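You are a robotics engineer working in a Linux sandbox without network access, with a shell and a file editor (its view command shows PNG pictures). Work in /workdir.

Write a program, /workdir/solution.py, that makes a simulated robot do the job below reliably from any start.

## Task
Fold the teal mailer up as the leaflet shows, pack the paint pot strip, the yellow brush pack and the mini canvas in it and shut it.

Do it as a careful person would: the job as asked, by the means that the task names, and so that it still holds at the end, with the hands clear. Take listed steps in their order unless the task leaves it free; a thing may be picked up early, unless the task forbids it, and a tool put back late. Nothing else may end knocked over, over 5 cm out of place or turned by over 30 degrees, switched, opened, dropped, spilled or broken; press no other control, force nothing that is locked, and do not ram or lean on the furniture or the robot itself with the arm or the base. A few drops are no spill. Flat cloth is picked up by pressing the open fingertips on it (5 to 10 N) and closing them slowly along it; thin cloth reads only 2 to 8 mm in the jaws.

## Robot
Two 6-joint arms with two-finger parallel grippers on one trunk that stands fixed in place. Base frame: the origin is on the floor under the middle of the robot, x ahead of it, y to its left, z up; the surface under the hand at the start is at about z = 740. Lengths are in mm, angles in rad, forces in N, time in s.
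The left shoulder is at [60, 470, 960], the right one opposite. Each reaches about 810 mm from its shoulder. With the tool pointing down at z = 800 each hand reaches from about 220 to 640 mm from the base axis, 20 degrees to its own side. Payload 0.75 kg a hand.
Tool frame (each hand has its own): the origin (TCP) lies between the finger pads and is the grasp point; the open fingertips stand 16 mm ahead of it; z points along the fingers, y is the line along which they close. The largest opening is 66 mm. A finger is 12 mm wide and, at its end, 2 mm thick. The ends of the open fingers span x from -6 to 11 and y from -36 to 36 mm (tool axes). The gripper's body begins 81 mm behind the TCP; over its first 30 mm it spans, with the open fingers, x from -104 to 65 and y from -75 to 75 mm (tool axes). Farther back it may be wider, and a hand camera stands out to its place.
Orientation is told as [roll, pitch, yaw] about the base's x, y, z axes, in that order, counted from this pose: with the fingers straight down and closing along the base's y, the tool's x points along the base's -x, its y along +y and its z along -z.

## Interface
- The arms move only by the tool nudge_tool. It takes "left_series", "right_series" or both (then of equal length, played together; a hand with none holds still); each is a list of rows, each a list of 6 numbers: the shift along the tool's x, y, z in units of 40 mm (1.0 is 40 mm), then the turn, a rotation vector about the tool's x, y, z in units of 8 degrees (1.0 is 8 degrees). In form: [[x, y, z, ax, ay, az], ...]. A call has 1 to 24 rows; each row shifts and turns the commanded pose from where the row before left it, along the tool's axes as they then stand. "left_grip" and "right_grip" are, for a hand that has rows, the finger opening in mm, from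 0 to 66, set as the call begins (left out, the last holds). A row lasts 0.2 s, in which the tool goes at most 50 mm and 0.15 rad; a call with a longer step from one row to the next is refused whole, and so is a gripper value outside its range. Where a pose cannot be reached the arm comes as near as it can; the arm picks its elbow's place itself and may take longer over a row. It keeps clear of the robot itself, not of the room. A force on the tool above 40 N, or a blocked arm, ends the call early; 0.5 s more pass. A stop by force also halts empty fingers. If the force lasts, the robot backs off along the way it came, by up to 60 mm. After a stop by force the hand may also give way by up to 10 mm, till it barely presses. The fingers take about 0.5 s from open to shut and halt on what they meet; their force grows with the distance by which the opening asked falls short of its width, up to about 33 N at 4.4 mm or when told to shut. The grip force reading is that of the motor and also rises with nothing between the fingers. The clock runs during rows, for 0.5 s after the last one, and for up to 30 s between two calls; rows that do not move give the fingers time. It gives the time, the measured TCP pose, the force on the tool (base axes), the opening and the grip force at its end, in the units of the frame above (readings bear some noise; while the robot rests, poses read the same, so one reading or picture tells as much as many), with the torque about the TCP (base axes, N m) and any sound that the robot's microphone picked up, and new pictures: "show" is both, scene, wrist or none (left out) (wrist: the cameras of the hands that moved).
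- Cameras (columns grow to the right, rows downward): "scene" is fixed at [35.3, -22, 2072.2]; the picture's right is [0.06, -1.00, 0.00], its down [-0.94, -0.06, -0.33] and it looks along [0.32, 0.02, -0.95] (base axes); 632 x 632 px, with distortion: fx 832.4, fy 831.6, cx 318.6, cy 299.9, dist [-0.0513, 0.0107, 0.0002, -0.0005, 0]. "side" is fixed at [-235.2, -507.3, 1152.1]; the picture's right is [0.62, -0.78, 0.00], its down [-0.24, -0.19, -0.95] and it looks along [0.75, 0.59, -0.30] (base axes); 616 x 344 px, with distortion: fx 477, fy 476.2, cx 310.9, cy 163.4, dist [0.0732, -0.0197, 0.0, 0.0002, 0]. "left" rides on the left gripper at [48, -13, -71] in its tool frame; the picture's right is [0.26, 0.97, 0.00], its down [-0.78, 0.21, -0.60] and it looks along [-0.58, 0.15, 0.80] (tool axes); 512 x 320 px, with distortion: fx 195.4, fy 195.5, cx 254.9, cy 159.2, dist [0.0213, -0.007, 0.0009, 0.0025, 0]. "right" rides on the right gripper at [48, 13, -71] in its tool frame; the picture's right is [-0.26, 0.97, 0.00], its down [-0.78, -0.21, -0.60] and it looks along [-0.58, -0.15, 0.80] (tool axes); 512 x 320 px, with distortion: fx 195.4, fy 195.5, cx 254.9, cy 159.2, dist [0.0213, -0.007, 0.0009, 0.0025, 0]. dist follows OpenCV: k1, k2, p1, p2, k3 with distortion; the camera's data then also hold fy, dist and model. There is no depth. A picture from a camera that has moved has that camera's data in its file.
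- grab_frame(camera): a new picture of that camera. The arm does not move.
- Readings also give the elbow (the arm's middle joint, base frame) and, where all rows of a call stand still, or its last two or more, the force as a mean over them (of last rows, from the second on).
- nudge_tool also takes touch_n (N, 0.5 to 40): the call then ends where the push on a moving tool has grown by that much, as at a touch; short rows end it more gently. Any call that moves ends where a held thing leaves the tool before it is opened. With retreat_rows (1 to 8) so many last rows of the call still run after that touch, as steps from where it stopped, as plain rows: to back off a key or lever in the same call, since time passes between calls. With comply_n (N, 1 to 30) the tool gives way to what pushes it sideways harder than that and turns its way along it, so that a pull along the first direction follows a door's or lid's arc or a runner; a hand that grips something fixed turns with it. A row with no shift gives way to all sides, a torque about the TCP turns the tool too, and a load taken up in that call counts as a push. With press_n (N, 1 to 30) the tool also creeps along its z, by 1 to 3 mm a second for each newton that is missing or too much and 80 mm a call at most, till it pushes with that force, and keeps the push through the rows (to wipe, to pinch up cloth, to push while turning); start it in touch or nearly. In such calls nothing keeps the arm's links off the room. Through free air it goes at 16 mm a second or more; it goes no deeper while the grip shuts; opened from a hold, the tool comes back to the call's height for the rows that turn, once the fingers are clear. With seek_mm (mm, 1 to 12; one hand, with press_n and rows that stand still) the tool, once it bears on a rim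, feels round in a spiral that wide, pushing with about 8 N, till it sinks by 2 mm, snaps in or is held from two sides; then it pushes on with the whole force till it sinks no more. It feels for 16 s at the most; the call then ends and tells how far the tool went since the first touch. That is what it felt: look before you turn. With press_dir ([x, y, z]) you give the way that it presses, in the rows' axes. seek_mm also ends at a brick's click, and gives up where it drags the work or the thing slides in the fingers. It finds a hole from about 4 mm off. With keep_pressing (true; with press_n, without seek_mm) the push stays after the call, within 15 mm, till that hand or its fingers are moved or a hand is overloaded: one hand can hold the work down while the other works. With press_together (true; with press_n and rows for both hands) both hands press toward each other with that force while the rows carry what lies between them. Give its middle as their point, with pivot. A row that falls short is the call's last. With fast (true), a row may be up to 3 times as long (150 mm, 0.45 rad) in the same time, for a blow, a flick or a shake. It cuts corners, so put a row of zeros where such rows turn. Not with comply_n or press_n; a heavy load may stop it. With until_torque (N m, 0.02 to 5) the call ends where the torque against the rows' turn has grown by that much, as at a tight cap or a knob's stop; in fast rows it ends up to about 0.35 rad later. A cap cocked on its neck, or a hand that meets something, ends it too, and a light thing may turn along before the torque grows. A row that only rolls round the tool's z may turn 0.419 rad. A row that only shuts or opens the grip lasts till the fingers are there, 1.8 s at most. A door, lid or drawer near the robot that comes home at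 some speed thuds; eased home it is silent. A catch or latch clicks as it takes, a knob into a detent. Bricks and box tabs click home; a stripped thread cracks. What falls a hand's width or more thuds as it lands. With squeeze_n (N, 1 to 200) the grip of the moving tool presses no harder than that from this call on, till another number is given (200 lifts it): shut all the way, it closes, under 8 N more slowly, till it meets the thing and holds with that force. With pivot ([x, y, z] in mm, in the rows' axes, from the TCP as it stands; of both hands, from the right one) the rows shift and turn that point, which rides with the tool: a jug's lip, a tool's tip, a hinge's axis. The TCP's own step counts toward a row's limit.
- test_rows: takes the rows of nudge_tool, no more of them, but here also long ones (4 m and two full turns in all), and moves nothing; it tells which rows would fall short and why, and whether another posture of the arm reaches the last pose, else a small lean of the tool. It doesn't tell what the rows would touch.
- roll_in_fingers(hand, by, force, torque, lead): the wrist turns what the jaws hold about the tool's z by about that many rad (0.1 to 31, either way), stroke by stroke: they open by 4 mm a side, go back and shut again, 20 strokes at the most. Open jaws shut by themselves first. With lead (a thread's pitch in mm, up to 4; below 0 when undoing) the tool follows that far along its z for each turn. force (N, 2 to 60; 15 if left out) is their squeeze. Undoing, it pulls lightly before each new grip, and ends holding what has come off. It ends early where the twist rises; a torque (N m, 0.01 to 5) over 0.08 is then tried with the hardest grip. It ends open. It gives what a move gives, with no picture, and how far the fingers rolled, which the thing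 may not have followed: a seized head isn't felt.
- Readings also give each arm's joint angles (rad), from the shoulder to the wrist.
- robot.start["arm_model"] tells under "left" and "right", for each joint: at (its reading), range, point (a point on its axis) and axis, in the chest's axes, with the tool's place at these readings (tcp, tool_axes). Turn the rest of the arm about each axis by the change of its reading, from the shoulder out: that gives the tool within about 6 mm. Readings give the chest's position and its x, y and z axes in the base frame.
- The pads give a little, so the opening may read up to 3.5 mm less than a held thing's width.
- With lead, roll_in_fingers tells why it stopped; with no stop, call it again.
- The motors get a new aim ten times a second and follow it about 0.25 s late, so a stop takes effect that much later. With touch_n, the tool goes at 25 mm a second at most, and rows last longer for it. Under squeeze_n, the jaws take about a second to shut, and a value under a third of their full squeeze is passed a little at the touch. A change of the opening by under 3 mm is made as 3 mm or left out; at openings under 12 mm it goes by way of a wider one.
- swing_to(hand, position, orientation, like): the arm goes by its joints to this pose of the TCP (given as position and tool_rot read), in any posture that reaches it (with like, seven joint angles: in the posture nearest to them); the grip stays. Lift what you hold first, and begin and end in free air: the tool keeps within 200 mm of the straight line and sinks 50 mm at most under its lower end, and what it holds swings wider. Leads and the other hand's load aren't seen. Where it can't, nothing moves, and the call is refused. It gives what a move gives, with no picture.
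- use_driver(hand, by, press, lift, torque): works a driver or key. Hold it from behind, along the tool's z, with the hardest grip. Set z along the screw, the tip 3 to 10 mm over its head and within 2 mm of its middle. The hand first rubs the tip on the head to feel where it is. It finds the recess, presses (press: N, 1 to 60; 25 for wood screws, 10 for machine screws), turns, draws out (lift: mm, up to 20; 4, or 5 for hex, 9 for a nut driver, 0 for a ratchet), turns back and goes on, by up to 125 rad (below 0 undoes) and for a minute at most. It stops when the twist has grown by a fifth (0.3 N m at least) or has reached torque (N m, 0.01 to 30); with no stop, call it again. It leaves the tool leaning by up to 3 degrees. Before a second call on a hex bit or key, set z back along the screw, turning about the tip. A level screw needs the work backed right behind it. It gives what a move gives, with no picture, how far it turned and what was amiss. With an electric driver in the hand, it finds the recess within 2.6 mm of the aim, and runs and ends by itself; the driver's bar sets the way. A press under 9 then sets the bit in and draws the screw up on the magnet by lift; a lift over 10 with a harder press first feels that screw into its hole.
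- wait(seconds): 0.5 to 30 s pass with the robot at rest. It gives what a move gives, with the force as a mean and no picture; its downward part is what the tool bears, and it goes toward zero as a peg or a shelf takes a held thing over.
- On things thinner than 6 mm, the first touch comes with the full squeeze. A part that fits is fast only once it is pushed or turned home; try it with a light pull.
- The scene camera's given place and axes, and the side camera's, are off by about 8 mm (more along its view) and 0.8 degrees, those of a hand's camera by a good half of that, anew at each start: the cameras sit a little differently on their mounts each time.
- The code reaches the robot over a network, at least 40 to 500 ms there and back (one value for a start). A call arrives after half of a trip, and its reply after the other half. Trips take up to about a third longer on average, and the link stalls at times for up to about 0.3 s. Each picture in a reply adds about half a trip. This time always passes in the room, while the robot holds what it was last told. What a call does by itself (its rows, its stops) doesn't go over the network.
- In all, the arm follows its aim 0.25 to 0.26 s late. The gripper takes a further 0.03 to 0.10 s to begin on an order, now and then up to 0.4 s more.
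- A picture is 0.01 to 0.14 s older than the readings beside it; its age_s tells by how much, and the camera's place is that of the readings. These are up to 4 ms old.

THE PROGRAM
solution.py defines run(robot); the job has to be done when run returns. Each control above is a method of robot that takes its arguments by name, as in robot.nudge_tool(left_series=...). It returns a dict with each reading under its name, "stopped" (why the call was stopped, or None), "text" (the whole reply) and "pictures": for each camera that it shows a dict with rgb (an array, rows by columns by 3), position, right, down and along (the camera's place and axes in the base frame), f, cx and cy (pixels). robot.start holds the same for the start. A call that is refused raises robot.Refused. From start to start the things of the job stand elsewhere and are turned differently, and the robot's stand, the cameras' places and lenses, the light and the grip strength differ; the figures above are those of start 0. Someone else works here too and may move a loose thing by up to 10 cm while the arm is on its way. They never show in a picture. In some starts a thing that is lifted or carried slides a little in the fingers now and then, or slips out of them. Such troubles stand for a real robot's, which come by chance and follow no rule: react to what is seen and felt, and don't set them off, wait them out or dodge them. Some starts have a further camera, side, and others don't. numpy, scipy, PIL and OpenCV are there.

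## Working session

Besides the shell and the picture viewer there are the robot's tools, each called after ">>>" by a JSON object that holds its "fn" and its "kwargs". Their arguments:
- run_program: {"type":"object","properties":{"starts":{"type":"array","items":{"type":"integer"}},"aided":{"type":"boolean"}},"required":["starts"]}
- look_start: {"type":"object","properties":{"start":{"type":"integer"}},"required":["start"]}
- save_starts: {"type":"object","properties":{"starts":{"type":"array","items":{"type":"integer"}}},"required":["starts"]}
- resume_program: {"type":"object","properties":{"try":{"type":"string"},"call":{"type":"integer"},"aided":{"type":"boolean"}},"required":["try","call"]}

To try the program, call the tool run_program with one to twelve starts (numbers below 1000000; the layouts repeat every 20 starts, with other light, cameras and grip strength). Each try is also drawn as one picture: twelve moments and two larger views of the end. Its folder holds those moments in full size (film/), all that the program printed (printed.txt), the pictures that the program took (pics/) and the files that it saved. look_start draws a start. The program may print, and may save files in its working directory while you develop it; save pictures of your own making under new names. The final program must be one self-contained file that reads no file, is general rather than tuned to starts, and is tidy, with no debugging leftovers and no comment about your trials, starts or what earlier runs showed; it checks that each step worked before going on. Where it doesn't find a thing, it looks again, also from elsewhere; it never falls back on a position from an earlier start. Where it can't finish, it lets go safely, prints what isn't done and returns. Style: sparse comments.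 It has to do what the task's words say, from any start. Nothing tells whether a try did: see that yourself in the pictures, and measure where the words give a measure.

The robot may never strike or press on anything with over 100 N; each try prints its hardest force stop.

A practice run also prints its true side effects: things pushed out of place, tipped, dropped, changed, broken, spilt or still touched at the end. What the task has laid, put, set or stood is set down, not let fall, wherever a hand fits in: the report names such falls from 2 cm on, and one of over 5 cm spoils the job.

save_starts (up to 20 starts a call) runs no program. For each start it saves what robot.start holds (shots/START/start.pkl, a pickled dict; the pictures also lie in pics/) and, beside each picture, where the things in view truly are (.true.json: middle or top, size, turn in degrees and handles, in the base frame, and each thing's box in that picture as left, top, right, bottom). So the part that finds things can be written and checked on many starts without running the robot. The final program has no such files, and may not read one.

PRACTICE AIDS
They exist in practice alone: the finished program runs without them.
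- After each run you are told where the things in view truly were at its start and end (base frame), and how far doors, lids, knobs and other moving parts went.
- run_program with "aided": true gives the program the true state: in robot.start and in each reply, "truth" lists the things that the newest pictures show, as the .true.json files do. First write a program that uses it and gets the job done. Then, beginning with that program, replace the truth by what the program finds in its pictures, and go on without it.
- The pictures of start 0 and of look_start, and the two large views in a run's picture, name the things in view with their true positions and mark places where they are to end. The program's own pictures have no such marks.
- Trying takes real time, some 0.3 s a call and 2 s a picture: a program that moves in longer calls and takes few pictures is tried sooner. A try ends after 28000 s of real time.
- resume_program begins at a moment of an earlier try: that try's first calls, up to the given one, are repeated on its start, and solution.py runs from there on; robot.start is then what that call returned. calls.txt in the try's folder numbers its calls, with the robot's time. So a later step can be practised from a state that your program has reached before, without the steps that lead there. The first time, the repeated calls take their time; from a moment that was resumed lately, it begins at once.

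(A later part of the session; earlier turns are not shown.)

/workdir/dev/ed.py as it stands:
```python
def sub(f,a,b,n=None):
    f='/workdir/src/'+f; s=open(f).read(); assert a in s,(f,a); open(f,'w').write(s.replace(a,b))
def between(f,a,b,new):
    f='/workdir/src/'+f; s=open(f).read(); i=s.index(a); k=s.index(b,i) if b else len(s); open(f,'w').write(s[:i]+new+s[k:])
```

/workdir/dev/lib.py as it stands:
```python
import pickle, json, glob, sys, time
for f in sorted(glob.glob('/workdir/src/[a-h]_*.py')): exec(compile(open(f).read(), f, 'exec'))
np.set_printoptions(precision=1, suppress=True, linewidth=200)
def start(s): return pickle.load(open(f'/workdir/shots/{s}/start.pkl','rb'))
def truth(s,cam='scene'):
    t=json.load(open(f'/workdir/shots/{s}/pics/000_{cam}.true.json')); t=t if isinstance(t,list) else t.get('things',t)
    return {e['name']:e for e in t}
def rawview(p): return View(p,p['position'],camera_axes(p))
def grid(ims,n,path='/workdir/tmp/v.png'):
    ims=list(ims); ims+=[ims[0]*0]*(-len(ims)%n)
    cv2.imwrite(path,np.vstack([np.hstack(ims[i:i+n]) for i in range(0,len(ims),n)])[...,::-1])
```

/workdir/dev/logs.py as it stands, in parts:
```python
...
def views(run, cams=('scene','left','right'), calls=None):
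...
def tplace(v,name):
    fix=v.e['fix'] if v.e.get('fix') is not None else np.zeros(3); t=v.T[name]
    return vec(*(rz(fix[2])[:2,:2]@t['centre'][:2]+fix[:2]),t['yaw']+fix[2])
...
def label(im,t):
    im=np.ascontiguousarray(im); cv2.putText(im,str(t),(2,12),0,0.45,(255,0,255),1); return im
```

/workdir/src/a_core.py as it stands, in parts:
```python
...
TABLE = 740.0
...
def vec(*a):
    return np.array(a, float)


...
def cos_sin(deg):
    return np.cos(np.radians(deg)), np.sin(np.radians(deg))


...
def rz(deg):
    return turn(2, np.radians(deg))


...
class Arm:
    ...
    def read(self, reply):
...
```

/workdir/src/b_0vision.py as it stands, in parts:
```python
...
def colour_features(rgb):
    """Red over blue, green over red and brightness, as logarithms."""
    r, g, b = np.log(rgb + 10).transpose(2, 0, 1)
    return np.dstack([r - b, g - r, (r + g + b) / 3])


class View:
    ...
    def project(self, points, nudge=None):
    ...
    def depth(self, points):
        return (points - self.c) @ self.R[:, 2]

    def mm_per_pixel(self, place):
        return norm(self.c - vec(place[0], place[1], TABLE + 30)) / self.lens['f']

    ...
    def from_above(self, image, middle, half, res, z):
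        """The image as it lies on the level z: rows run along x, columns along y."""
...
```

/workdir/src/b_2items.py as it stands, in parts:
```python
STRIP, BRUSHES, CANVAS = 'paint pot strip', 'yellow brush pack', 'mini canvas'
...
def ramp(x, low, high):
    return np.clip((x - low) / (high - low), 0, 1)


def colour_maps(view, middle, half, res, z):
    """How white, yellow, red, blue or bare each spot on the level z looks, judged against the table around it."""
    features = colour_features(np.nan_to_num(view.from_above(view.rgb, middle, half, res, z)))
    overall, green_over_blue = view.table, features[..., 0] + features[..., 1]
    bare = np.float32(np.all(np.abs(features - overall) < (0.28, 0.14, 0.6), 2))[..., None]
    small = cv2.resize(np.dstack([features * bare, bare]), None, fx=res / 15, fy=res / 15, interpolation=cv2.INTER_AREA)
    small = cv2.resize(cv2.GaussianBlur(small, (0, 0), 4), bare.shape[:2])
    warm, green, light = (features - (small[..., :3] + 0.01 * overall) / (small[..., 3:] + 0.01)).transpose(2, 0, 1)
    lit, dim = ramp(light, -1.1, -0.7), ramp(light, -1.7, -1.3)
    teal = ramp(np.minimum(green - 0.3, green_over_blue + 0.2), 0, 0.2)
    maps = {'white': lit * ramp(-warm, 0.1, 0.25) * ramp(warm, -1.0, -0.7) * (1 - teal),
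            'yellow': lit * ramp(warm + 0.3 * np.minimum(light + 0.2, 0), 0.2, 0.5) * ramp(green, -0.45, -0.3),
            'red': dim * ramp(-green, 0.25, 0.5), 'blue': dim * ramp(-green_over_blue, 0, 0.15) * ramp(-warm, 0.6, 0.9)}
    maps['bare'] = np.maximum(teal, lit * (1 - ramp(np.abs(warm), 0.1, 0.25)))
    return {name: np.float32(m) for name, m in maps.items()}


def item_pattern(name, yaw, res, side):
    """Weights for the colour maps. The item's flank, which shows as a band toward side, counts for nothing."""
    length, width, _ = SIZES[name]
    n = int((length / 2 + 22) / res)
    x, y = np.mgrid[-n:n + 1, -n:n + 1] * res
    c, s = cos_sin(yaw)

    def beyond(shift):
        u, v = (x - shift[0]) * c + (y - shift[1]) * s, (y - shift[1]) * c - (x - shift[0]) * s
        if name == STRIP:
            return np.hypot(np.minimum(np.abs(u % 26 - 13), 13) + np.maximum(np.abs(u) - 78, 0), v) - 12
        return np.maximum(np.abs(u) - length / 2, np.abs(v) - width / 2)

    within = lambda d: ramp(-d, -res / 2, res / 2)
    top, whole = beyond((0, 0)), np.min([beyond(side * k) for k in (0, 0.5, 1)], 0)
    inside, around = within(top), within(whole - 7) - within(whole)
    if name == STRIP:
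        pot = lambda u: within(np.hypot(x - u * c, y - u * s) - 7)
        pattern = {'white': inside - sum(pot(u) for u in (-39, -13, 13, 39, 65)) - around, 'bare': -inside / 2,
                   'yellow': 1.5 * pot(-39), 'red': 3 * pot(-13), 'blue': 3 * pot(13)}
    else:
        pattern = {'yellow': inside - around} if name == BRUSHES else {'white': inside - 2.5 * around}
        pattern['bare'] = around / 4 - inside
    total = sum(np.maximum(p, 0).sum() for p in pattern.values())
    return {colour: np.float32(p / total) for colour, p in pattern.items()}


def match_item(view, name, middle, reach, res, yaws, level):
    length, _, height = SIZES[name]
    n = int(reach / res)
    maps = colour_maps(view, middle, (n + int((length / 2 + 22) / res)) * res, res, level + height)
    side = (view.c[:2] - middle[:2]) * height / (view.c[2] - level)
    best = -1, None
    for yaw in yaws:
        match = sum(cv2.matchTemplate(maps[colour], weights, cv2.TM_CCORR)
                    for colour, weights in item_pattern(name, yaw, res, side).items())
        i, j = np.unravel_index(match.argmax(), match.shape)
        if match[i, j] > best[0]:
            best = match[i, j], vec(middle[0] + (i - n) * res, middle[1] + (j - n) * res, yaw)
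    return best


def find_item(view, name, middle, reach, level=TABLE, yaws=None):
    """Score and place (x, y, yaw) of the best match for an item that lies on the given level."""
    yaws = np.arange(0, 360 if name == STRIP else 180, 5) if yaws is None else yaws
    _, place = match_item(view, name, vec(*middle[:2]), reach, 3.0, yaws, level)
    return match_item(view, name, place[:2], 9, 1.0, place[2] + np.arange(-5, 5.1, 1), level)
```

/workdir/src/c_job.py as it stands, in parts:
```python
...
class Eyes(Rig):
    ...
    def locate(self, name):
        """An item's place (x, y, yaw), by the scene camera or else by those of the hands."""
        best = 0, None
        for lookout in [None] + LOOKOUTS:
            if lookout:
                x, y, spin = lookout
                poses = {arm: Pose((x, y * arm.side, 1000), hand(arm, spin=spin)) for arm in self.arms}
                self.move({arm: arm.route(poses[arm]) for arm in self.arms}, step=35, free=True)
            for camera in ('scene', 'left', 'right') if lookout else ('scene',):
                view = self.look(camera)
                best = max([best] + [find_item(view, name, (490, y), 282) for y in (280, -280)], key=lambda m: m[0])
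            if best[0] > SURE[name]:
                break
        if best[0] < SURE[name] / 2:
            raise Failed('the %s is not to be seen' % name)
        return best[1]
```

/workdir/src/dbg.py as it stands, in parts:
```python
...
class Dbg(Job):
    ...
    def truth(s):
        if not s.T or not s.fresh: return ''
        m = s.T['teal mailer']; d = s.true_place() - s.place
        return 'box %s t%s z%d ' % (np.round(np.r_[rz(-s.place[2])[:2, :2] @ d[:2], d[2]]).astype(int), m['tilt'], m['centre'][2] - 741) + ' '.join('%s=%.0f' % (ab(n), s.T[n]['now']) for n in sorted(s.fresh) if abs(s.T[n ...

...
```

View /workdir/tmp/v.png

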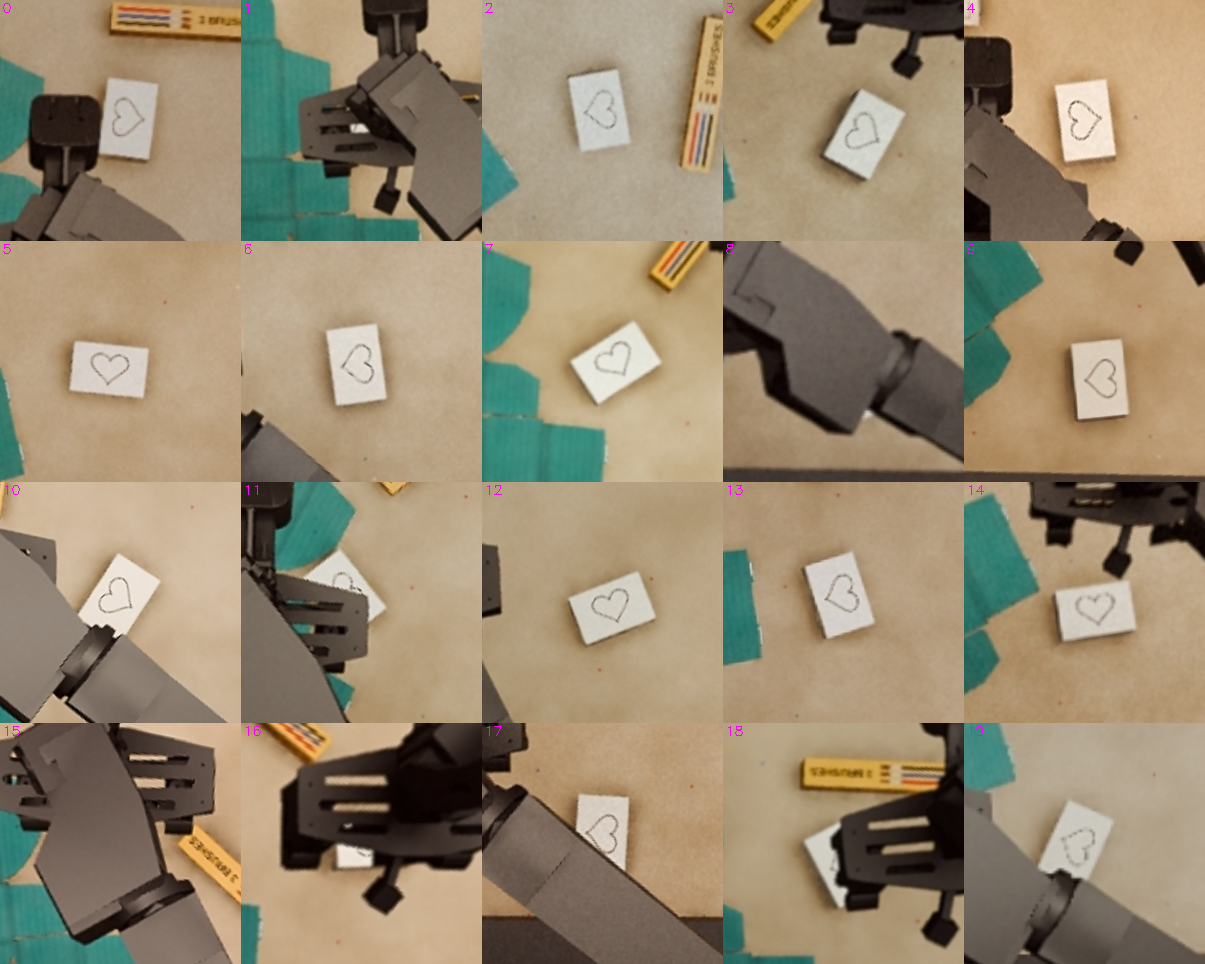

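```bash
cd /workdir && grep -n -i "locate\|spot\|TROUBLE" runs/060_start2/lines.txt | head -20; grep -n -i "locate\|spot\|TROUBLE" runs/060_start19/lines.txt | head -20;  grep -n -i "locate\|spot\|TROUBLE" runs/060_start16/lines.txt | head -40
cat > tmp/t5.py <<'EOF'
exec(open('/workdir/dev/logs.py').read())
ims=[]
for run in ('060_start2','060_start19'):
  k=0
  for v in views(run,('scene',)):
    if v.n<12: continue
    if CANVAS not in v.T: continue
    P=tplace(v,CANVAS)
    s,p=find_item(v,CANVAS,P,30); s2,p2=find_item(v,CANVAS,(490,-280),282)
    print(run,v.n,v.table,P,'%.2f'%s,p,'%.2f'%s2,p2)
    if k==0:
        ims.append(cv2.resize(v.raw,(500,500)))
        m=colour_maps(v,vec(490,-280),300,1.2,756); 
        ims.append(cv2.resize(np.uint8(np.dstack([m['white'],m['bare'],m['yellow']])*255)[::-1,::-1],(500,500)))
    k+=1
    if k>2: break
grid(ims,2)
EOF
python3 tmp/t5.py
```

```text
2:  14 locate pps [500. 513. 314.] err [-1. -0.] 0 1
3:  16 locate/locate L [120 248 260] e[-1  3  0] F[-1  3 -2] w66.1 | R [-298 -391  260] e[-2  0  0] F[-3  1 -2] w66.1 | box [0 0 0] t0 z0 
4:19 locate ybp [ 498. -303.  172.] err [-5. -4.] 2 5
5:  21 locate/locate L [120 246 260] e[0 1 0] F[-1  3 -2] w66.1 | R [-296 -391  260] e[-1  0  0] F[-2  1 -3] w66.1 | box [0 0 0] t0 z0 
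6:  25 locate/locate L [270 146 259] e[ 0  0 -1] F[-4  4 -2] w66.1 | R [-145 -489  257] e[ 0  1 -3] F[-5  4 -2] w66.1 | box [0 0 0] t0 z0 
7:28 locate mc [774. 275.  80.] err [-361. -411.] 70 9
9:  29 locate ybp [ 506. -297.  170.] err [2. 4.] 0 1
12:  32 spot ybp [ 505. -299.  171.] err [1. 2.] 1
17:  37 spot ybp [ 503. -298.  171.] err [-1.  2.] 1
28:  48 spot ybp [ 499. -451.    0.] err [ 1. -2.] 0
2:  14 locate pps [465. 404. 342.] err [-0.  0.] 0 1
3:  15 locate ybp [ 639. -216.  118.] err [3. 2.] 0 1
4:  17 locate/locate L [ 84 427 261] e[0 2 1] F[-2  1 -2] w65.9 | R [-133 -302  261] e[-1  2  1] F[-3  1 -2] w65.9 | box [0 0 0] t0 z0 
5:  21 locate/locate L [254 373 261] e[-2 -1  1] F[-5  2 -2] w65.9 | R [  41 -355  260] e[0 0 0] F[-5  1 -2] w65.9 | box [0 0 0] t0 z0 
6:  25 locate/locate L [132 308 261] e[0 1 1] F[ 5 -3  1] w65.9 | R [ -25 -231  262] e[2 0 2] F[5 1 0] w65.9 | box [0 0 0] t0 z0 
7:  29 locate/locate L [173 312 260] e[-2  1  0] F[-4  2 -2] w65.9 | R [   8 -256  260] e[1 1 0] F[-5  0 -3] w65.9 | box [0 0 0] t0 z0 
8:  30 locate/locate L [185 311 259] e[-1  0 -1] F[-4  4 -1] w65.9 | R [  16 -264  260] e[1 0 0] F[-2  1 -1] w65.9 | box [0 0 0] t0 z0 
9:33 locate mc [496. 390. 155.] err [ 116. -752.] 0 18
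11:  34 locate pps [465. 404. 342.] err [-0.  0.] 0 1
13:  36 spot pps [465. 402. 341.] err [ 0. -2.] 0
16:  39 spot pps [467. 402. 342.] err [ 2. -1.] 0
27:  50 spot pps [365. 452.   0.] err [-0. -1.] 0
31:  55 locate ybp [ 639. -216.  118.] err [3. 2.] 0 1
33:  57 spot ybp [ 643. -213.  118.] err [ 4. -3.] 0
36:  60 spot ybp [ 643. -213.  118.] err [ 4. -3.] 0
47:  71 spot ybp [ 498. -450.    1.] err [5. 0.] 0
51:  77 locate/locate L [ 81 425 257] e[-3  0 -3] F[-3  2 -1] w65.9 | R [-132 -303  259] e[ 1  0 -1] F[-3  0 -3] w65.9 | box [0 0 0] t0 z0 
52:  81 locate/locate L [254 375 260] e[-3  2  0] F[-5  3 -1] w65.9 | R [  39 -355  260] e[-1  0  0] F[-5  1 -2] w65.9 | box [0 0 0] t0 z0 
53:  85 locate/locate L [135 306 260] e[2 0 0] F[ 4 -3  1] w65.9 | R [ -27 -231  260] e[ 0 -1  0] F[5 0 1] w65.9 | box [0 0 0] t0 z0 
54:  89 locate/locate L [174 309 260] e[-1 -1  0] F[-3  4 -2] w65.9 | R [   6 -257  262] e[0 0 2] F[-5  0 -2] w65.9 | box [0 0 0] t0 z0 
2:  14 locate pps [440. 383.  11.] err [ 0. -1.] 0 1
3:  15 locate ybp [ 596. -245.   50.] err [0. 0.] 0 1
4:  16 locate mc [ 459. -357.   93.] err [-1. -1.] 0 1
6:  17 locate pps [440. 383.  11.] err [ 0. -1.] 0 1
8:  19 spot pps [439. 384.  11.] err [-0. -0.] 0
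10:  21 spot pps [439. 383.  11.] err [-1. -1.] 0
21:  32 spot pps [451. 452.   0.] err [-0. -2.] 0
25:  37 locate ybp [ 596. -244.   50.] err [1. 1.] 0 1
27:  39 spot ybp [ 599. -244.   51.] err [ 3. -1.] 0
30:  42 spot ybp [ 599. -244.   50.] err [ 3. -1.] 0
40:  52 spot ybp [ 498. -451.    0.] err [ 2. -1.] 0
44:  57 locate mc [ 459. -357.   93.] err [-1. -1.] 0 1
47:  60 spot mc [ 459. -356.   92.] err [-0. -1.] 0
49:  62 spot mc [ 459. -356.   92.] err [-0. -1.] 0
59:  72 spot mc [ 320. -451.    0.] err [ 1. -0.] 0
330:  358 locate/locate L [-145  367  262] e[0 3 2] F[ 1  0 -4] w29.9 | R [-101 -395  261] e[0 0 1] F[ 0 -1 -3] w29.6 | box [ 0 -1  0] t0 z0 llw=4
331:361 locate pps [451. 451. 180.] err [-0. -1.] 0 5
335:  365 spot pps [451. 452. 180.] err [-0. -2.] 0
338:  368 spot pps [451. 452. 180.] err [-0. -2.] 0
356:  387 spot pps [450.   6. -94.] err [-2. -2.] 0
363:  396 locate/locate L [-146  366  260] e[-2  3  0] F[ 1  1 -2] w66.0 | R [ -99 -397  261] e[-1 -1  1] F[ 0  0 -2] w29.6 | box [ 0 -1  0] t0 z0 llw=4
364:399 locate ybp [ 494. -448.    0.] err [-2.  2.] 0 5
366:  401 spot ybp [ 498. -451.    0.] err [ 2. -1.] 0
370:  405 spot ybp [ 498. -451.    0.] err [ 2. -1.] 0
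382:  418 spot ybp [405.   8.  86.] err [ 1. -1.] 0
387:  425 locate/locate L [-148  364  259] e[-1  2 -1] F[ 0  1 -3] w66.0 | R [ -86 -396  260] e[0 0 0] F[ 1 -1 -2] w65.5 | box [ 0 -1  0] t0 z0 llw=4
388:428 locate mc [ 320. -453.   -1.] err [ 1. -2.] 0 5
390:  430 spot mc [ 320. -451.    0.] err [ 1. -0.] 0
392:  432 TROUBLE the mini canvas is not where it was [('pack', 1433), ('take', 1376), ('spot', 1723)]
402:  444 locate/locate L [-147  363  261] e[0 2 1] F[ 0  1 -2] w66.0 | R [ -87 -397  260] e[ 0 -1  0] F[ 0 -2 -2] w65.5 | box [ 0 -1  0] t0 z0 llw=4
403:447 locate mc [ 320. -453.   -1.] err [ 1. -2.] 0 5
405:  449 spot mc [ 320. -451.    0.] err [ 1. -0.] 0
408:  452 TROUBLE the mini canvas is not where it was [('pack', 1433), ('take', 1376), ('spot', 1723)]
418:  464 locate/locate L [-147  363  261] e[-1  1  1] F[-1  1 -3] w66.0 | R [ -85 -396  260] e[1 0 0] F[ 1 -1 -2] w65.5 | box [ 0 -1  0] t0 z0 llw=4
419:467 locate mc [ 320. -453.   -1.] err [ 1. -2.] 0 5
421:  469 spot mc [ 320. -451.    0.] err [ 1. -0.] 0
425:  473 TROUBLE the mini canvas is not where it was [('pack', 1433), ('take', 1376), ('spot', 1723)]
060_start2 13 [ 0.4 -0.1  4.9] [ 484. -188. -170.] 0.06 [ 489. -191.   10.] 0.07 [ 489. -191.   10.]
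060_start2 14 [ 0.4 -0.1  4.9] [ 488.8 -191.3 -170.1] 0.05 [ 488.8 -191.3   10. ] 0.06 [ 489. -191.   10.]
060_start2 15 [ 0.4 -0.1  4.9] [ 488.8 -191.3 -170.1] 0.06 [ 488.8 -191.3   10. ] 0.06 [ 489. -191.   10.]
060_start19 13 [ 0.3 -0.1  4.8] [ 286. -345.  155.] -0.47 [ 282. -343.  156.] -0.15 [ 622. -184.  132.]
060_start19 14 [ 0.3 -0.1  4.8] [ 285.  -340.8  155.1] -0.47 [ 281.  -342.8  157. ] -0.15 [ 622. -185.  132.]
060_start19 15 [ 0.3 -0.1  4.8] [ 285.  -340.8  155.1] -0.47 [ 281.  -342.8  156. ] -0.15 [ 622. -185.  132.]
```

View /workdir/tmp/v.png

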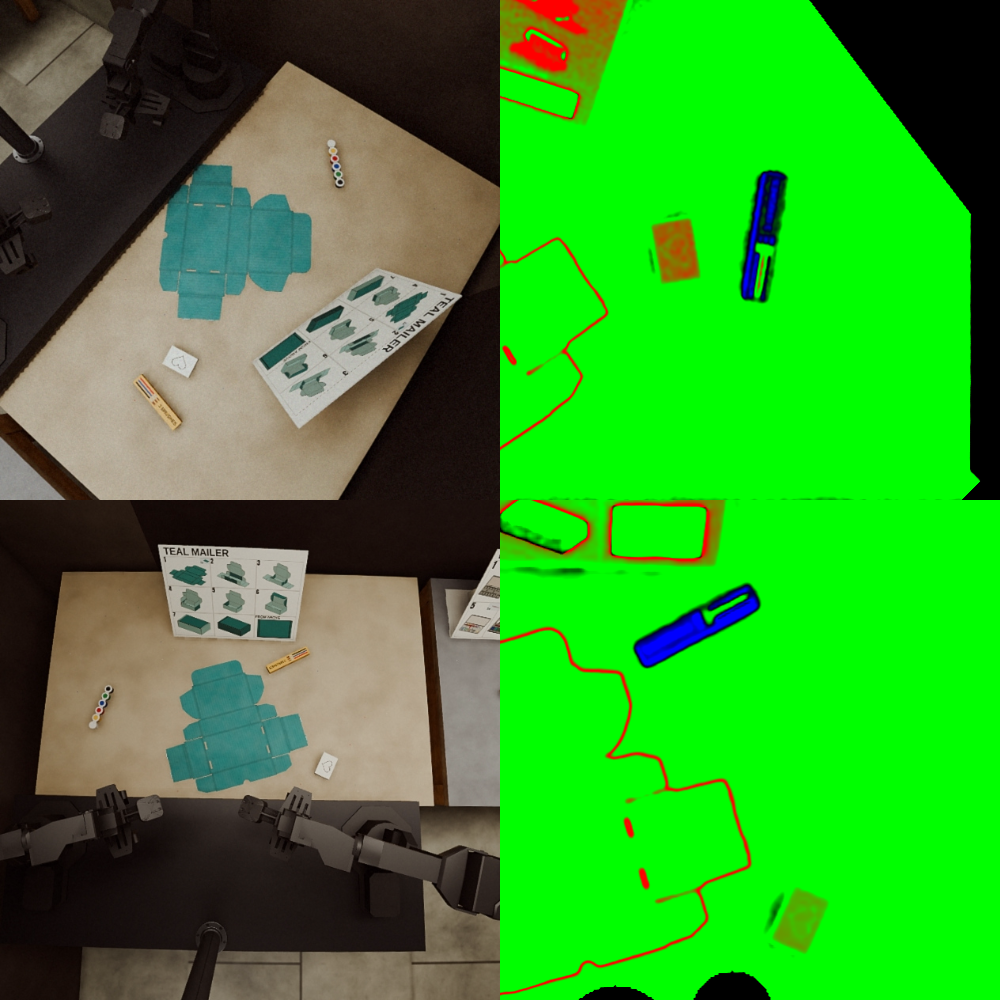

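```bash
cd /workdir && cat > tmp/t5.py <<'EOF'
exec(open('/workdir/dev/logs.py').read())
ims=[]
for run,calls in (('060_start16',(62,430,432)),('060_start19',(20,24,28))):
  for v in views(run,('right',),calls):
    P=tplace(v,CANVAS)
    s,p=find_item(v,CANVAS,P,30)
    print(run,v.n,v.table,P,'%.2f'%s,p)
    ims.append(label(v.raw,v.n))
grid(ims,2)
EOF
python3 tmp/t5.py; grep -n "^ *\(19\|20\|21\|22\|23\|24\|25\|26\|27\|28\) " runs/060_start19/calls.txt | head
```

```text
060_start16 62 [ 0.4 -0.1  5. ] [ 458.3 -355.7   92.5] 0.96 [ 459.3 -355.7   92. ]
060_start16 430 [ 0.3 -0.1  5. ] [ 319.2 -451.    -0.5] 0.91 [ 320.2 -451.     0. ]
060_start16 432 [ 0.3 -0.1  5.1] [ 319.2 -451.    -0.5] -0.02 [ 319.2 -450.     0. ]
060_start19 20 [ 0.3 -0.1  5.2] [ 285.  -340.8  155.1] -0.22 [ 246.  -316.8  155. ]
060_start19 24 [ 0.3 -0.1  5.2] [ 285.  -340.8  155.1] 0.00 [ 246.  -379.8   -5. ]
060_start19 28 [ 0.3 -0.1  5.2] [ 285.  -340.8  155.1] -0.17 [ 287.  -338.8  158. ]
19:19 41.2 s grab_frame
20:20 41.4 s grab_frame
21:21 43.6 s nudge_tool
22:22 43.6 s grab_frame
23:23 43.8 s grab_frame
24:24 44.1 s grab_frame
25:25 49.2 s nudge_tool
26:26 49.3 s grab_frame
27:27 49.6 s grab_frame
28:28 49.8 s grab_frame
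```

View /workdir/tmp/v.png

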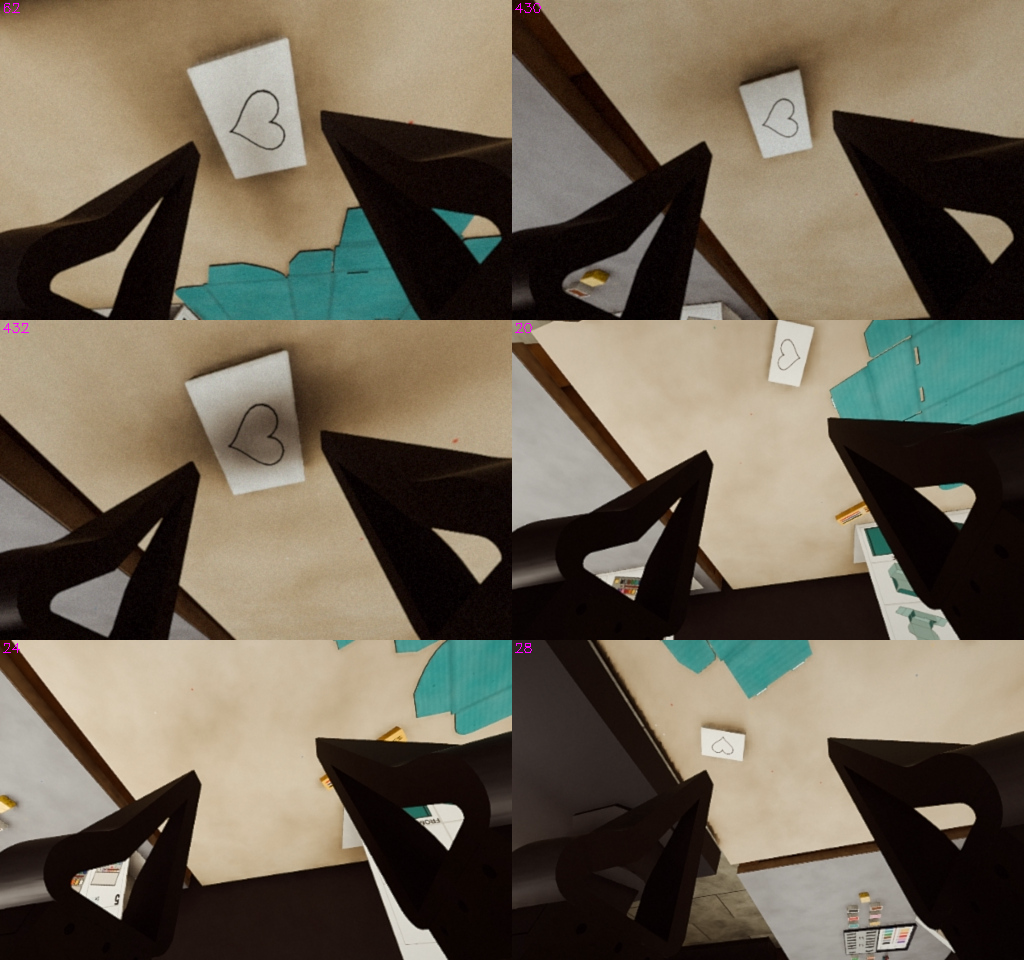

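```bash
cd /workdir && cat > tmp/t6.py <<'EOF'
exec(open('/workdir/dev/logs.py').read())
import matplotlib
EOF
python3 tmp/t6.py 2>&1 | tail -1
cat > tmp/t6.py <<'EOF'
exec(open('/workdir/dev/logs.py').read())
ims=[]
for run,calls,cam in (('060_start16',(62,430,432),'right'),('060_start19',(20,28),'right'),('060_start19',(13,),'scene'),('060_start2',(13,),'scene'),('060_start5',(13,),'scene')):
  for v in views(run,(cam,),calls):
    P=tplace(v,CANVAS)
    f=colour_features(np.nan_to_num(v.from_above(v.rgb,P,80,0.6,756)))-v.table
    n=f.shape[0]; x,y=(np.mgrid[:n,:n]-n//2)*0.6; c,s=cos_sin(P[2]); u,w=x*c+y*s,y*c-x*s
    d=np.maximum(abs(u)-38,abs(w)-25.5)
    im=np.zeros((n,n,3),np.uint8)
    for m,col in ((d>12,(255,160,0)),(d<-3,(255,255,255))):
        p=f[m]; X=np.clip((p[:,2]+1.5)*n/2.3,0,n-1).astype(int); Y=np.clip((0.5-p[:,0])*n/1.1,0,n-1).astype(int); im[Y,X]=col
    cv2.line(im,(0,int(0.5*n/1.1)),(n,int(0.5*n/1.1)),(0,0,255)); cv2.line(im,(int(1.5*n/2.3),0),(int(1.5*n/2.3),n),(0,0,255))
    ims+=[label(np.uint8(np.nan_to_num(v.from_above(np.float32(v.raw),P,80,0.6,756))),v.n),im]
grid(ims,4)
EOF
python3 tmp/t6.py
```

```text
ModuleNotFoundError: No module named 'matplotlib'
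```

View /workdir/tmp/v.png

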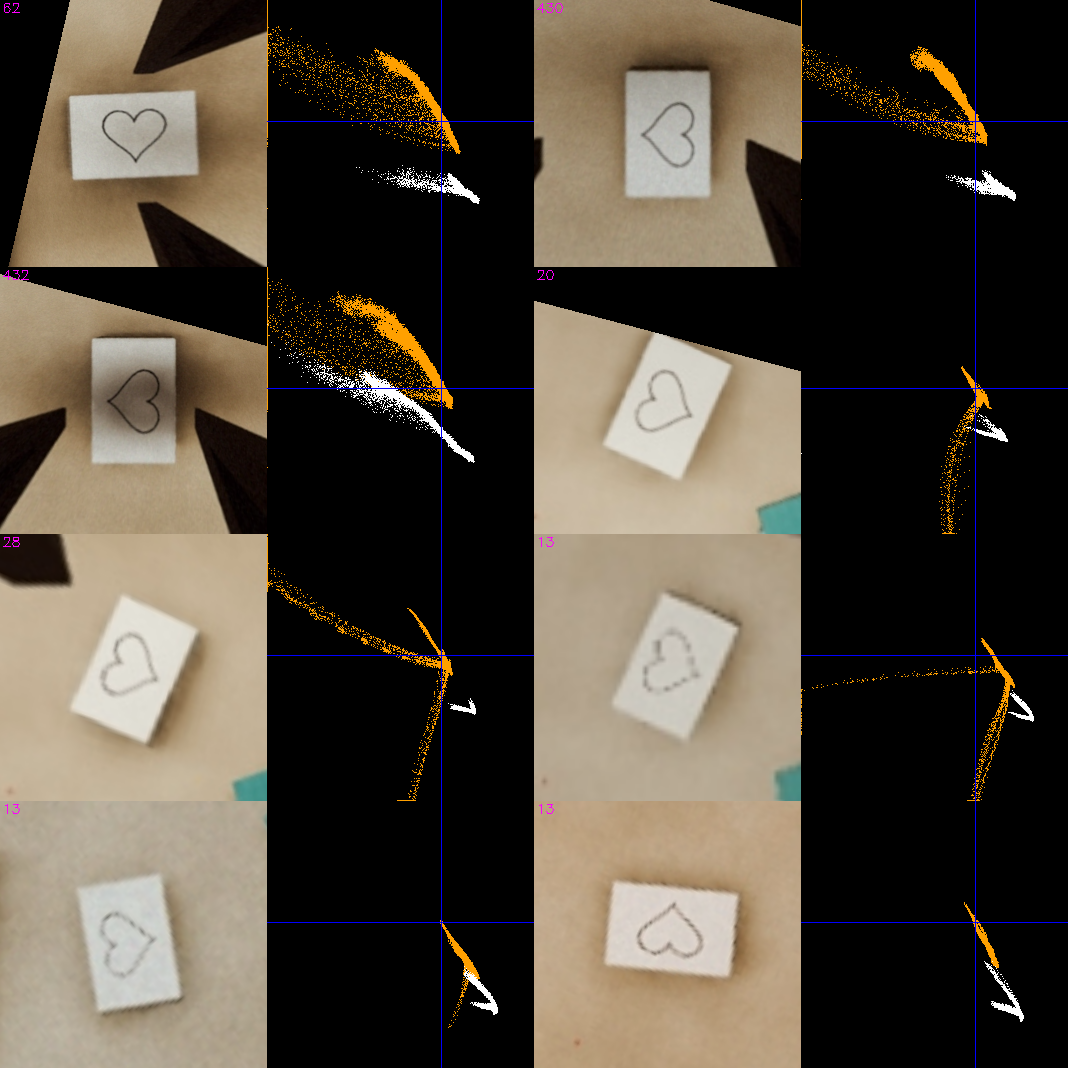

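```bash
cd /workdir && cp -r src old/src_ctx2 && python3 - <<'EOF'
exec(open('/workdir/dev/ed.py').read())
sub('b_2items.py','''    maps['bare'] = np.maximum(teal, lit * (1 - ramp(np.abs(warm), 0.1, 0.25)))
    return {name: np.float32(m) for name, m in maps.items()}
''','''    maps['bare'] = np.maximum(teal, lit * (1 - ramp(np.abs(warm), 0.1, 0.25)))
    maps['not pale'] = np.max([teal, 1 - dim, ramp(warm + 0.35 * np.minimum(light, 0), 0.05, 0.3)], 0)
    maps['x edge'], maps['y edge'] = sharp_edges(view, middle, half, res, z)
    return {name: np.float32(m) for name, m in maps.items()}


def sharp_edges(view, middle, half, res, z):
    """The gradient of the blue channel, scaled to about 1 on the crest of any sharp edge."""
    blue = view.from_above(np.log(view.rgb[..., 2] + 10), middle, half, res, z)
    blur = max(res * 0.7, view.mm_per_pixel(middle) * 0.5)
    fine = cv2.GaussianBlur(blue, (0, 0), blur / res)
    rise = np.nan_to_num(np.gradient(fine)) * (blur + view.mm_per_pixel(middle)) / res
    crest = cv2.dilate(np.hypot(*rise), np.ones((int(4 / res) * 2 + 1,) * 2))
    return rise / np.maximum(crest, 0.06)
''')
sub('b_2items.py','''    if name == STRIP:
        pot = lambda''','''    if name == CANVAS:
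        rim = np.gradient(inside)
        return {'x edge': rim[0] / np.hypot(*rim).sum(), 'y edge': rim[1] / np.hypot(*rim).sum(),
                'not pale': -within(top + 3) / inside.sum()}
    if name == STRIP:
        pot = lambda''')
sub('b_2items.py','''        pattern = {'yellow': inside - around} if name == BRUSHES else {'white': inside - 2.5 * around}
        pattern['bare'] = around / 4 - inside
''','''        pattern = {'yellow': inside - around, 'bare': around / 4 - inside}
''')
sub('b_2items.py','''{colour: np.float32(p / total) for''','''{colour: p / total for''')
sub('b_2items.py','''maps[colour], weights, cv2.TM_CCORR''','''maps[colour], np.float32(weights), cv2.TM_CCORR''')
EOF
cat > tmp/t3.py <<'EOF'
exec(open('/workdir/dev/logs.py').read())
def test(tag,v,P,level=TABLE,name=CANVAS):
    t0=time.time()
    sc2,p2=find_item(v,name,vec(*P[:2]),20,level)
    R=vec(*(rz(-P[2])[:2,:2]@(p2-P)[:2]),(p2[2]-P[2]+90)%180-90)
    c=v.project(vec(*P[:2],level+10)); r=v.lens['f']*35/v.depth(vec(*P[:2],level+10))
    keep=v.rgb.copy(); cv2.circle(v.rgb,tuple(int(x) for x in c),int(r),(0,0,0),-1)
    sc,p=max((find_item(v,name,(490,y),300) for y in (300,-300)),key=lambda m:m[0]); v.rgb=keep
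    print(tag,'%.2f'%sc2,R,'| other %.2f'%sc,p,'%.1fs'%(time.time()-t0))
for s in range(0,20):
    st=start(s); T=truth(s); v=rawview(st['pictures']['scene'])
    if CANVAS in T and s not in (1,8,11,15,16,17,18): test(s,v,vec(*T[CANVAS]['centre'][:2],T[CANVAS]['yaw']))
for run,calls,cam in (('060_start16',(60,62,72,430,432,452),'right'),('060_start19',(20,28),'right'),('060_start19',(13,),'scene'),('060_start2',(13,),'scene'),('060_start2',(20,24,28),'right'),('060_start5',(13,),'scene')):
  for v in views(run,(cam,),calls): test(run+' %d'%v.n,v,tplace(v,CANVAS))
EOF
python3 tmp/t3.py
```

```text
0 0.82 [ 3.  -7.7 -1. ] | other 0.51 [346. 378. 126.] 0.3s
2 0.86 [-10.4  -1.2   0. ] | other 0.52 [ 794. -101.  163.] 0.2s
3 0.83 [ -2.1 -25.2   0. ] | other 0.46 [ 709. -144.  160.] 0.2s
4 0.83 [-0.1 -1.  -1. ] | other 0.54 [425. 510. 127.] 0.3s
5 0.84 [-10.1  -9.1   0. ] | other 0.52 [245. 535. 134.] 0.3s
6 0.87 [ 2.4 -5.3  1. ] | other 0.39 [424.  -6.  52.] 0.2s
7 0.86 [10.5 -7.7  1. ] | other 0.54 [ 769. -152.    0.] 0.2s
9 0.84 [19.5 13.   0. ] | other 0.46 [ 350. -540.   30.] 0.2s
10 0.67 [2.2 3.9 1. ] | other 0.42 [ 401. -119.   51.] 0.2s
12 0.83 [ 7.5 -8.3  0. ] | other 0.42 [345. 289. 130.] 0.3s
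13 0.84 [-8.8 -1.3  0. ] | other 0.47 [267. 389. 126.] 0.2s
14 0.81 [ 9.6 -9.6  0. ] | other 0.58 [363. 380. 127.] 0.2s
19 0.67 [ 3.4 -7.3  1. ] | other 0.57 [313. 357. 125.] 0.3s
060_start16 60 0.86 [-0.  -1.  -0.5] | other 0.44 [607.  59.  82.] 0.2s
060_start16 62 0.83 [-0.  -1.  -0.5] | other 0.40 [ 509. -277.   59.] 0.3s
060_start16 72 0.84 [0.  0.  0.5] | other 0.40 [ 443. -393.   19.] 0.3s
060_start16 430 0.84 [0.  0.  0.5] | other 0.36 [ 289. -561.    0.] 0.2s
060_start16 432 0.79 [0.  0.  0.5] | other 0.30 [ 307. -553.    0.] 0.2s
060_start16 452 0.79 [0.  0.  0.5] | other 0.31 [ 305. -553.    0.] 0.2s
060_start19 20 0.68 [-2.7 -1.3 -0.1] | other 0.46 [659. -15.  34.] 0.2s
060_start19 28 0.85 [-0.9 -0.4  0.9] | other 0.35 [ 217. -358.    8.] 0.2s
060_start19 13 0.85 [ 2.6 -3.2  1. ] | other 0.41 [204. 110. 101.] 0.2s
060_start2 13 0.86 [-4.4  3.8  0. ] | other 0.51 [ 790. -107.  163.] 0.2s
060_start2 24 -0.56 [  3.3   1.5 -59.9] | other 0.39 [ 745. -601.    0.] 0.2s
060_start2 28 0.29 [-11.4 -13.2  89.1] | other 0.40 [ 545. -257.  162.] 0.2s
060_start5 13 0.86 [-1.7 -3.2  0. ] | other 0.42 [ 197. -225.   90.] 0.2s
```

```bash
cd /workdir && python3 - <<'EOF'
exec(open('/workdir/dev/ed.py').read())
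sub('b_2items.py','''        rim = np.gradient(inside)
        return {'x edge': rim[0] / np.hypot(*rim).sum(), 'y edge': rim[1] / np.hypot(*rim).sum(),
                'not pale': -within(top + 3) / inside.sum()}
''','''        rim, core = np.gradient(inside), within(top + 3)
        rim /= np.hypot(*rim).sum() / 2
        return {'x edge': rim[0], 'y edge': rim[1], 'coloured': -core / core.sum()}
''')
sub('b_2items.py','''maps['not pale'] = np.max([teal, 1 - dim, ramp(warm + 0.35 * np.minimum(light, 0), 0.05, 0.3)], 0)''','''maps['coloured'] = 1 + 2 * np.max([teal, 1 - dim, ramp(warm + 0.35 * np.minimum(light, 0), 0.05, 0.3)], 0)''')
sub('b_2items.py',"best = -1, None","best = -9, None")
sub('c_job.py',"find_item(view, name, (490, y), 282) for y in (280, -280)","find_item(view, name, (480, y), 300) for y in (300, -300)")
EOF
python3 tmp/t3.py | cut -c1-70 | awk '{printf "%s\n",$0}' | head -30; sed -n '30,100p' runs/060_start2/lines.txt | cut -c1-190
```

```text
0 0.64 [ 3.  -7.7 -1. ] | other 0.02 [346. 378. 126.] 0.2s
2 0.72 [-10.4  -1.2   0. ] | other 0.04 [ 794. -101.  163.] 0.2s
3 0.66 [ -2.1 -25.2   0. ] | other -0.09 [ 709. -144.  160.] 0.2s
4 0.67 [-0.1 -1.  -1. ] | other 0.08 [425. 510. 127.] 0.2s
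5 0.68 [-10.1  -9.1   0. ] | other 0.05 [245. 535. 134.] 0.2s
6 0.74 [ 2.4 -5.3  1. ] | other -0.14 [287. 426.  86.] 0.2s
7 0.73 [10.5 -7.7  1. ] | other 0.08 [ 769. -152.    0.] 0.2s
9 0.69 [19.5 13.   0. ] | other -0.07 [ 350. -540.   30.] 0.2s
10 0.33 [2.2 3.9 1. ] | other -0.15 [ 401. -119.   51.] 0.2s
12 0.66 [ 7.5 -8.3  0. ] | other -0.17 [345. 289. 130.] 0.2s
13 0.68 [-8.8 -1.3  0. ] | other -0.05 [267. 389. 126.] 0.2s
14 0.62 [ 9.6 -9.6  0. ] | other 0.16 [363. 380. 127.] 0.2s
19 0.34 [ 3.4 -7.3  1. ] | other 0.14 [313. 357. 125.] 0.2s
060_start16 60 0.73 [-0.  -1.  -0.5] | other -0.12 [603.  59.  88.] 0.
060_start16 62 0.67 [-0.  -1.  -0.5] | other -0.21 [ 509. -277.   59.]
060_start16 72 0.68 [0.  0.  0.5] | other -0.21 [ 443. -393.   19.] 0.
060_start16 430 0.69 [0.  0.  0.5] | other -0.28 [ 289. -561.    0.] 0
060_start16 432 0.57 [0.  0.  0.5] | other -0.40 [ 307. -553.    0.] 0
060_start16 452 0.58 [0.  0.  0.5] | other -0.39 [ 305. -553.    0.] 0
060_start19 20 0.37 [-2.7 -1.3 -0.1] | other -0.08 [659. -15.  34.] 0.
060_start19 28 0.70 [-0.9 -0.4  0.9] | other -0.31 [ 217. -358.    8.]
060_start19 13 0.70 [ 2.6 -3.2  1. ] | other -0.18 [204. 110. 101.] 0.
060_start2 13 0.71 [-4.4  3.8  0. ] | other 0.02 [ 790. -107.  163.] 0
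060_start2 24 -2.48 [  3.3   1.5 -59.9] | other -0.27 [ 745. -601.    
060_start2 28 -0.45 [-11.4 -13.2  89.1] | other -0.19 [ 545. -257.  16
060_start5 13 0.73 [-1.7 -3.2  0. ] | other -0.15 [ 197. -225.   90.] 
52 aside yellow brush [333 110  33] err[0 0 0] 
  52 > placing the blank
  53 attempt/slide L [-10 190  70] e[0 0 0] F[0 4 1] w0.0 | R [ -11 -191   69] e[-1 -1 -1] F[-6 -2  1] w0.0 | box [ 0 -1  0] t0 z0 
  54 attempt/slide L [-11 189  15] e[-1 -1  2] F[ 0 -1  2] w0.0 | R [ -10 -190   12] e[ 0  0 -1] F[1 1 2] w0.0 | box [ 0 -1  0] t0 z0 
  55 attempt/slide L [-10 190  12] e[ 0  0 -1] F[-1 -1  2] w0.0 | box [ 0 -1  0] t0 z0 
  56 attempt/slide R [ -11 -191   10] e[-1 -1 -3] F[1 0 1] w0.0 | box [ 0 -1  0] t0 z0 
  57 attempt/slide R [ -10 -191   10] e[ 0 -1 -3] F[-7 -2  1] w0.0 | box [ 0 -1  0] t0 z0 
  58 attempt/slide L [-10 191   9] e[0 1 5] F[ 0 -1  2] w0.0 | R [ -12 -190    3] e[-2  0 -1] F[ 1 -1  8] w0.0 | box [ 0 -1  0] t0 z1 
  59 attempt/slide L [-15 197  15] e[ 3 -2  6] F[-3  3  2] w0.0 | R [  -8 -187    1] e[-5 -5 -2] F[ 4  4 -2] w0.0 | box [-6 66 24] t0 z1 
  60 attempt/slide L [ -8 189  14] e[ 2 -2  5] F[-3  3  0] w0.0 | R [ -16 -194    1] e[-4 -4 -2] F[ 4  3 -2] w0.0 | box [-6 66 24] t0 z1 
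  61 attempt/slide L [ -7 188  28] e[ 3 -3  9] F[ 0  1 -3] w0.0 | R [ -10 -188   19] e[2 3 5] F[ 0 -1 -2] w0.0 | box [-6 66 24] t0 z1 
  62 attempt/slide L [ -7 188  98] e[ 3 -3  9] F[ 0  1 -3] w0.0 | R [ -11 -188   88] e[1 2 5] F[-1  0 -2] w0.0 | box [-6 66 24] t0 z1 
  63 attempt/survey L [-67 296 178] e[ 3 -4  8] F[ 3 -2  0] w0.0 | R [ -69 -299  176] e[1 1 6] F[3 2 0] w0.0 | box [-6 66 24] t0 z1 
66 placing blank [321  64  24] err[ 0 -1  0] 
  66 > placing the blank
  67 attempt/slide L [-10 189  76] e[ 0 -1  6] F[0 4 2] w0.0 | R [  -9 -189   76] e[1 1 6] F[-5 -2  0] w0.0 | box [ 0 -1  0] t0 z1 
  68 attempt/slide L [ -9 187  19] e[ 1 -3  6] F[ 0 -1  2] w0.0 | R [  -8 -187   17] e[2 3 4] F[0 0 1] w0.0 | box [ 0 -1  0] t0 z1 
  69 attempt/slide L [-10 189  18] e[ 0 -1  5] F[0 0 1] w0.0 | R [  -8 -188   16] e[2 2 3] F[1 1 0] w0.0 | box [ 0 -1  0] t0 z1 
  70 attempt/slide L [-10 189  17] e[ 0 -1  4] F[ 1 -2  1] w0.0 | R [ -10 -189   13] e[0 1 0] F[1 0 0] w0.0 | box [ 0 -1  0] t0 z1 
  71 attempt/slide L [-10 190  16] e[0 0 3] F[ 1 -1  1] w0.0 | box [ 0 -1  0] t0 z1 
  72 attempt/slide L [-11 194   6] e[-1  4  2] F[ 0 -1  2] w0.0 | R [ -13 -190    4] e[-3  0  0] F[-3  1 12] w0.0 | box [ 0 -1  0] t0 z1 
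  73 attempt/slide L [ -9 196   7] e[2 2 1] F[-4  2  1] w0.0 | R [ -15 -194    4] e[-2 -3  0] F[6 4 4] w0.0 | box [-23  20  15] t0 z1 
  74 attempt/slide L [-10 194  22] e[ 1 -1  6] F[ 0  2 -4] w0.0 | R [ -12 -190   17] e[1 0 3] F[ 0  0 -3] w0.0 | box [-23  20  14] t0 z1 
  75 attempt/slide L [-10 193  92] e[ 2 -1  7] F[ 1  1 -2] w0.0 | R [ -13 -190   86] e[0 0 2] F[-1 -1 -3] w0.0 | box [-23  20  14] t0 z1 
  76 attempt/survey L [-69 300 173] e[1 0 3] F[ 1 -2 -1] w0.0 | R [ -70 -297  172] e[0 3 2] F[3 2 0] w0.0 | box [-23  20  14] t0 z1 
79 placing blank [304  17  14] err[ 0  0 -1] 
  79 > placing the blank
  80 attempt/slide L [ -9 189  74] e[ 1 -1  4] F[0 2 0] w0.0 | R [  -9 -191   74] e[ 1 -1  4] F[-3 -1  0] w0.0 | box [ 0  0 -1] t0 z1 
  81 attempt/slide L [-12 191  17] e[-2  1  4] F[-1  0  1] w0.0 | R [ -10 -191   17] e[ 0 -1  4] F[2 0 2] w0.0 | box [ 0  0 -1] t0 z1 
  82 attempt/slide L [ -9 190  16] e[1 0 3] F[-1  4  1] w0.0 | R [ -11 -190   15] e[-1  0  2] F[1 0 2] w0.0 | box [ 0  0 -1] t0 z1 
  83 attempt/slide L [ -7 188  16] e[ 3 -2  3] F[0 2 2] w0.0 | R [ -11 -190   14] e[-1  0  1] F[ 1 -1  2] w0.0 | box [ 0  0 -1] t0 z1 
  84 attempt/slide L [-10 191  14] e[0 1 1] F[-1  3  2] w0.0 | box [ 0  0 -1] t0 z1 
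  85 attempt/slide L [-12 195   5] e[-2  5  1] F[ 0 -2  2] w0.0 | R [ -13 -191    4] e[-3 -1  0] F[-2 -2 14] w0.0 | box [ 0  0 -1] t0 z1 
  86 attempt/slide L [-10 197   7] e[2 2 1] F[-4  2  1] w0.0 | R [ -12 -192    4] e[ 1 -1  0] F[6 4 6] w0.0 | box [-33   2  11] t0 z1 
  87 attempt/slide L [-10 193  22] e[ 2 -2  7] F[-1  1 -3] w0.0 | R [ -12 -191   14] e[1 0 0] F[-1 -1 -3] w0.0 | box [-33   2  11] t0 z1 
  88 attempt/slide L [-10 192  93] e[ 2 -3  8] F[ 0  1 -2] w0.0 | R [ -11 -191   84] e[2 0 0] F[-1  0 -3] w0.0 | box [-33   2  11] t0 z1 
  89 attempt/survey L [-68 300 178] e[2 0 8] F[ 3 -2  1] w0.0 | R [ -69 -299  171] e[1 1 1] F[4 2 1] w0.0 | box [-33   2  11] t0 z1 
92 placing blank [294  -1  11] err[0 0 0] 
92 HALT tries
```

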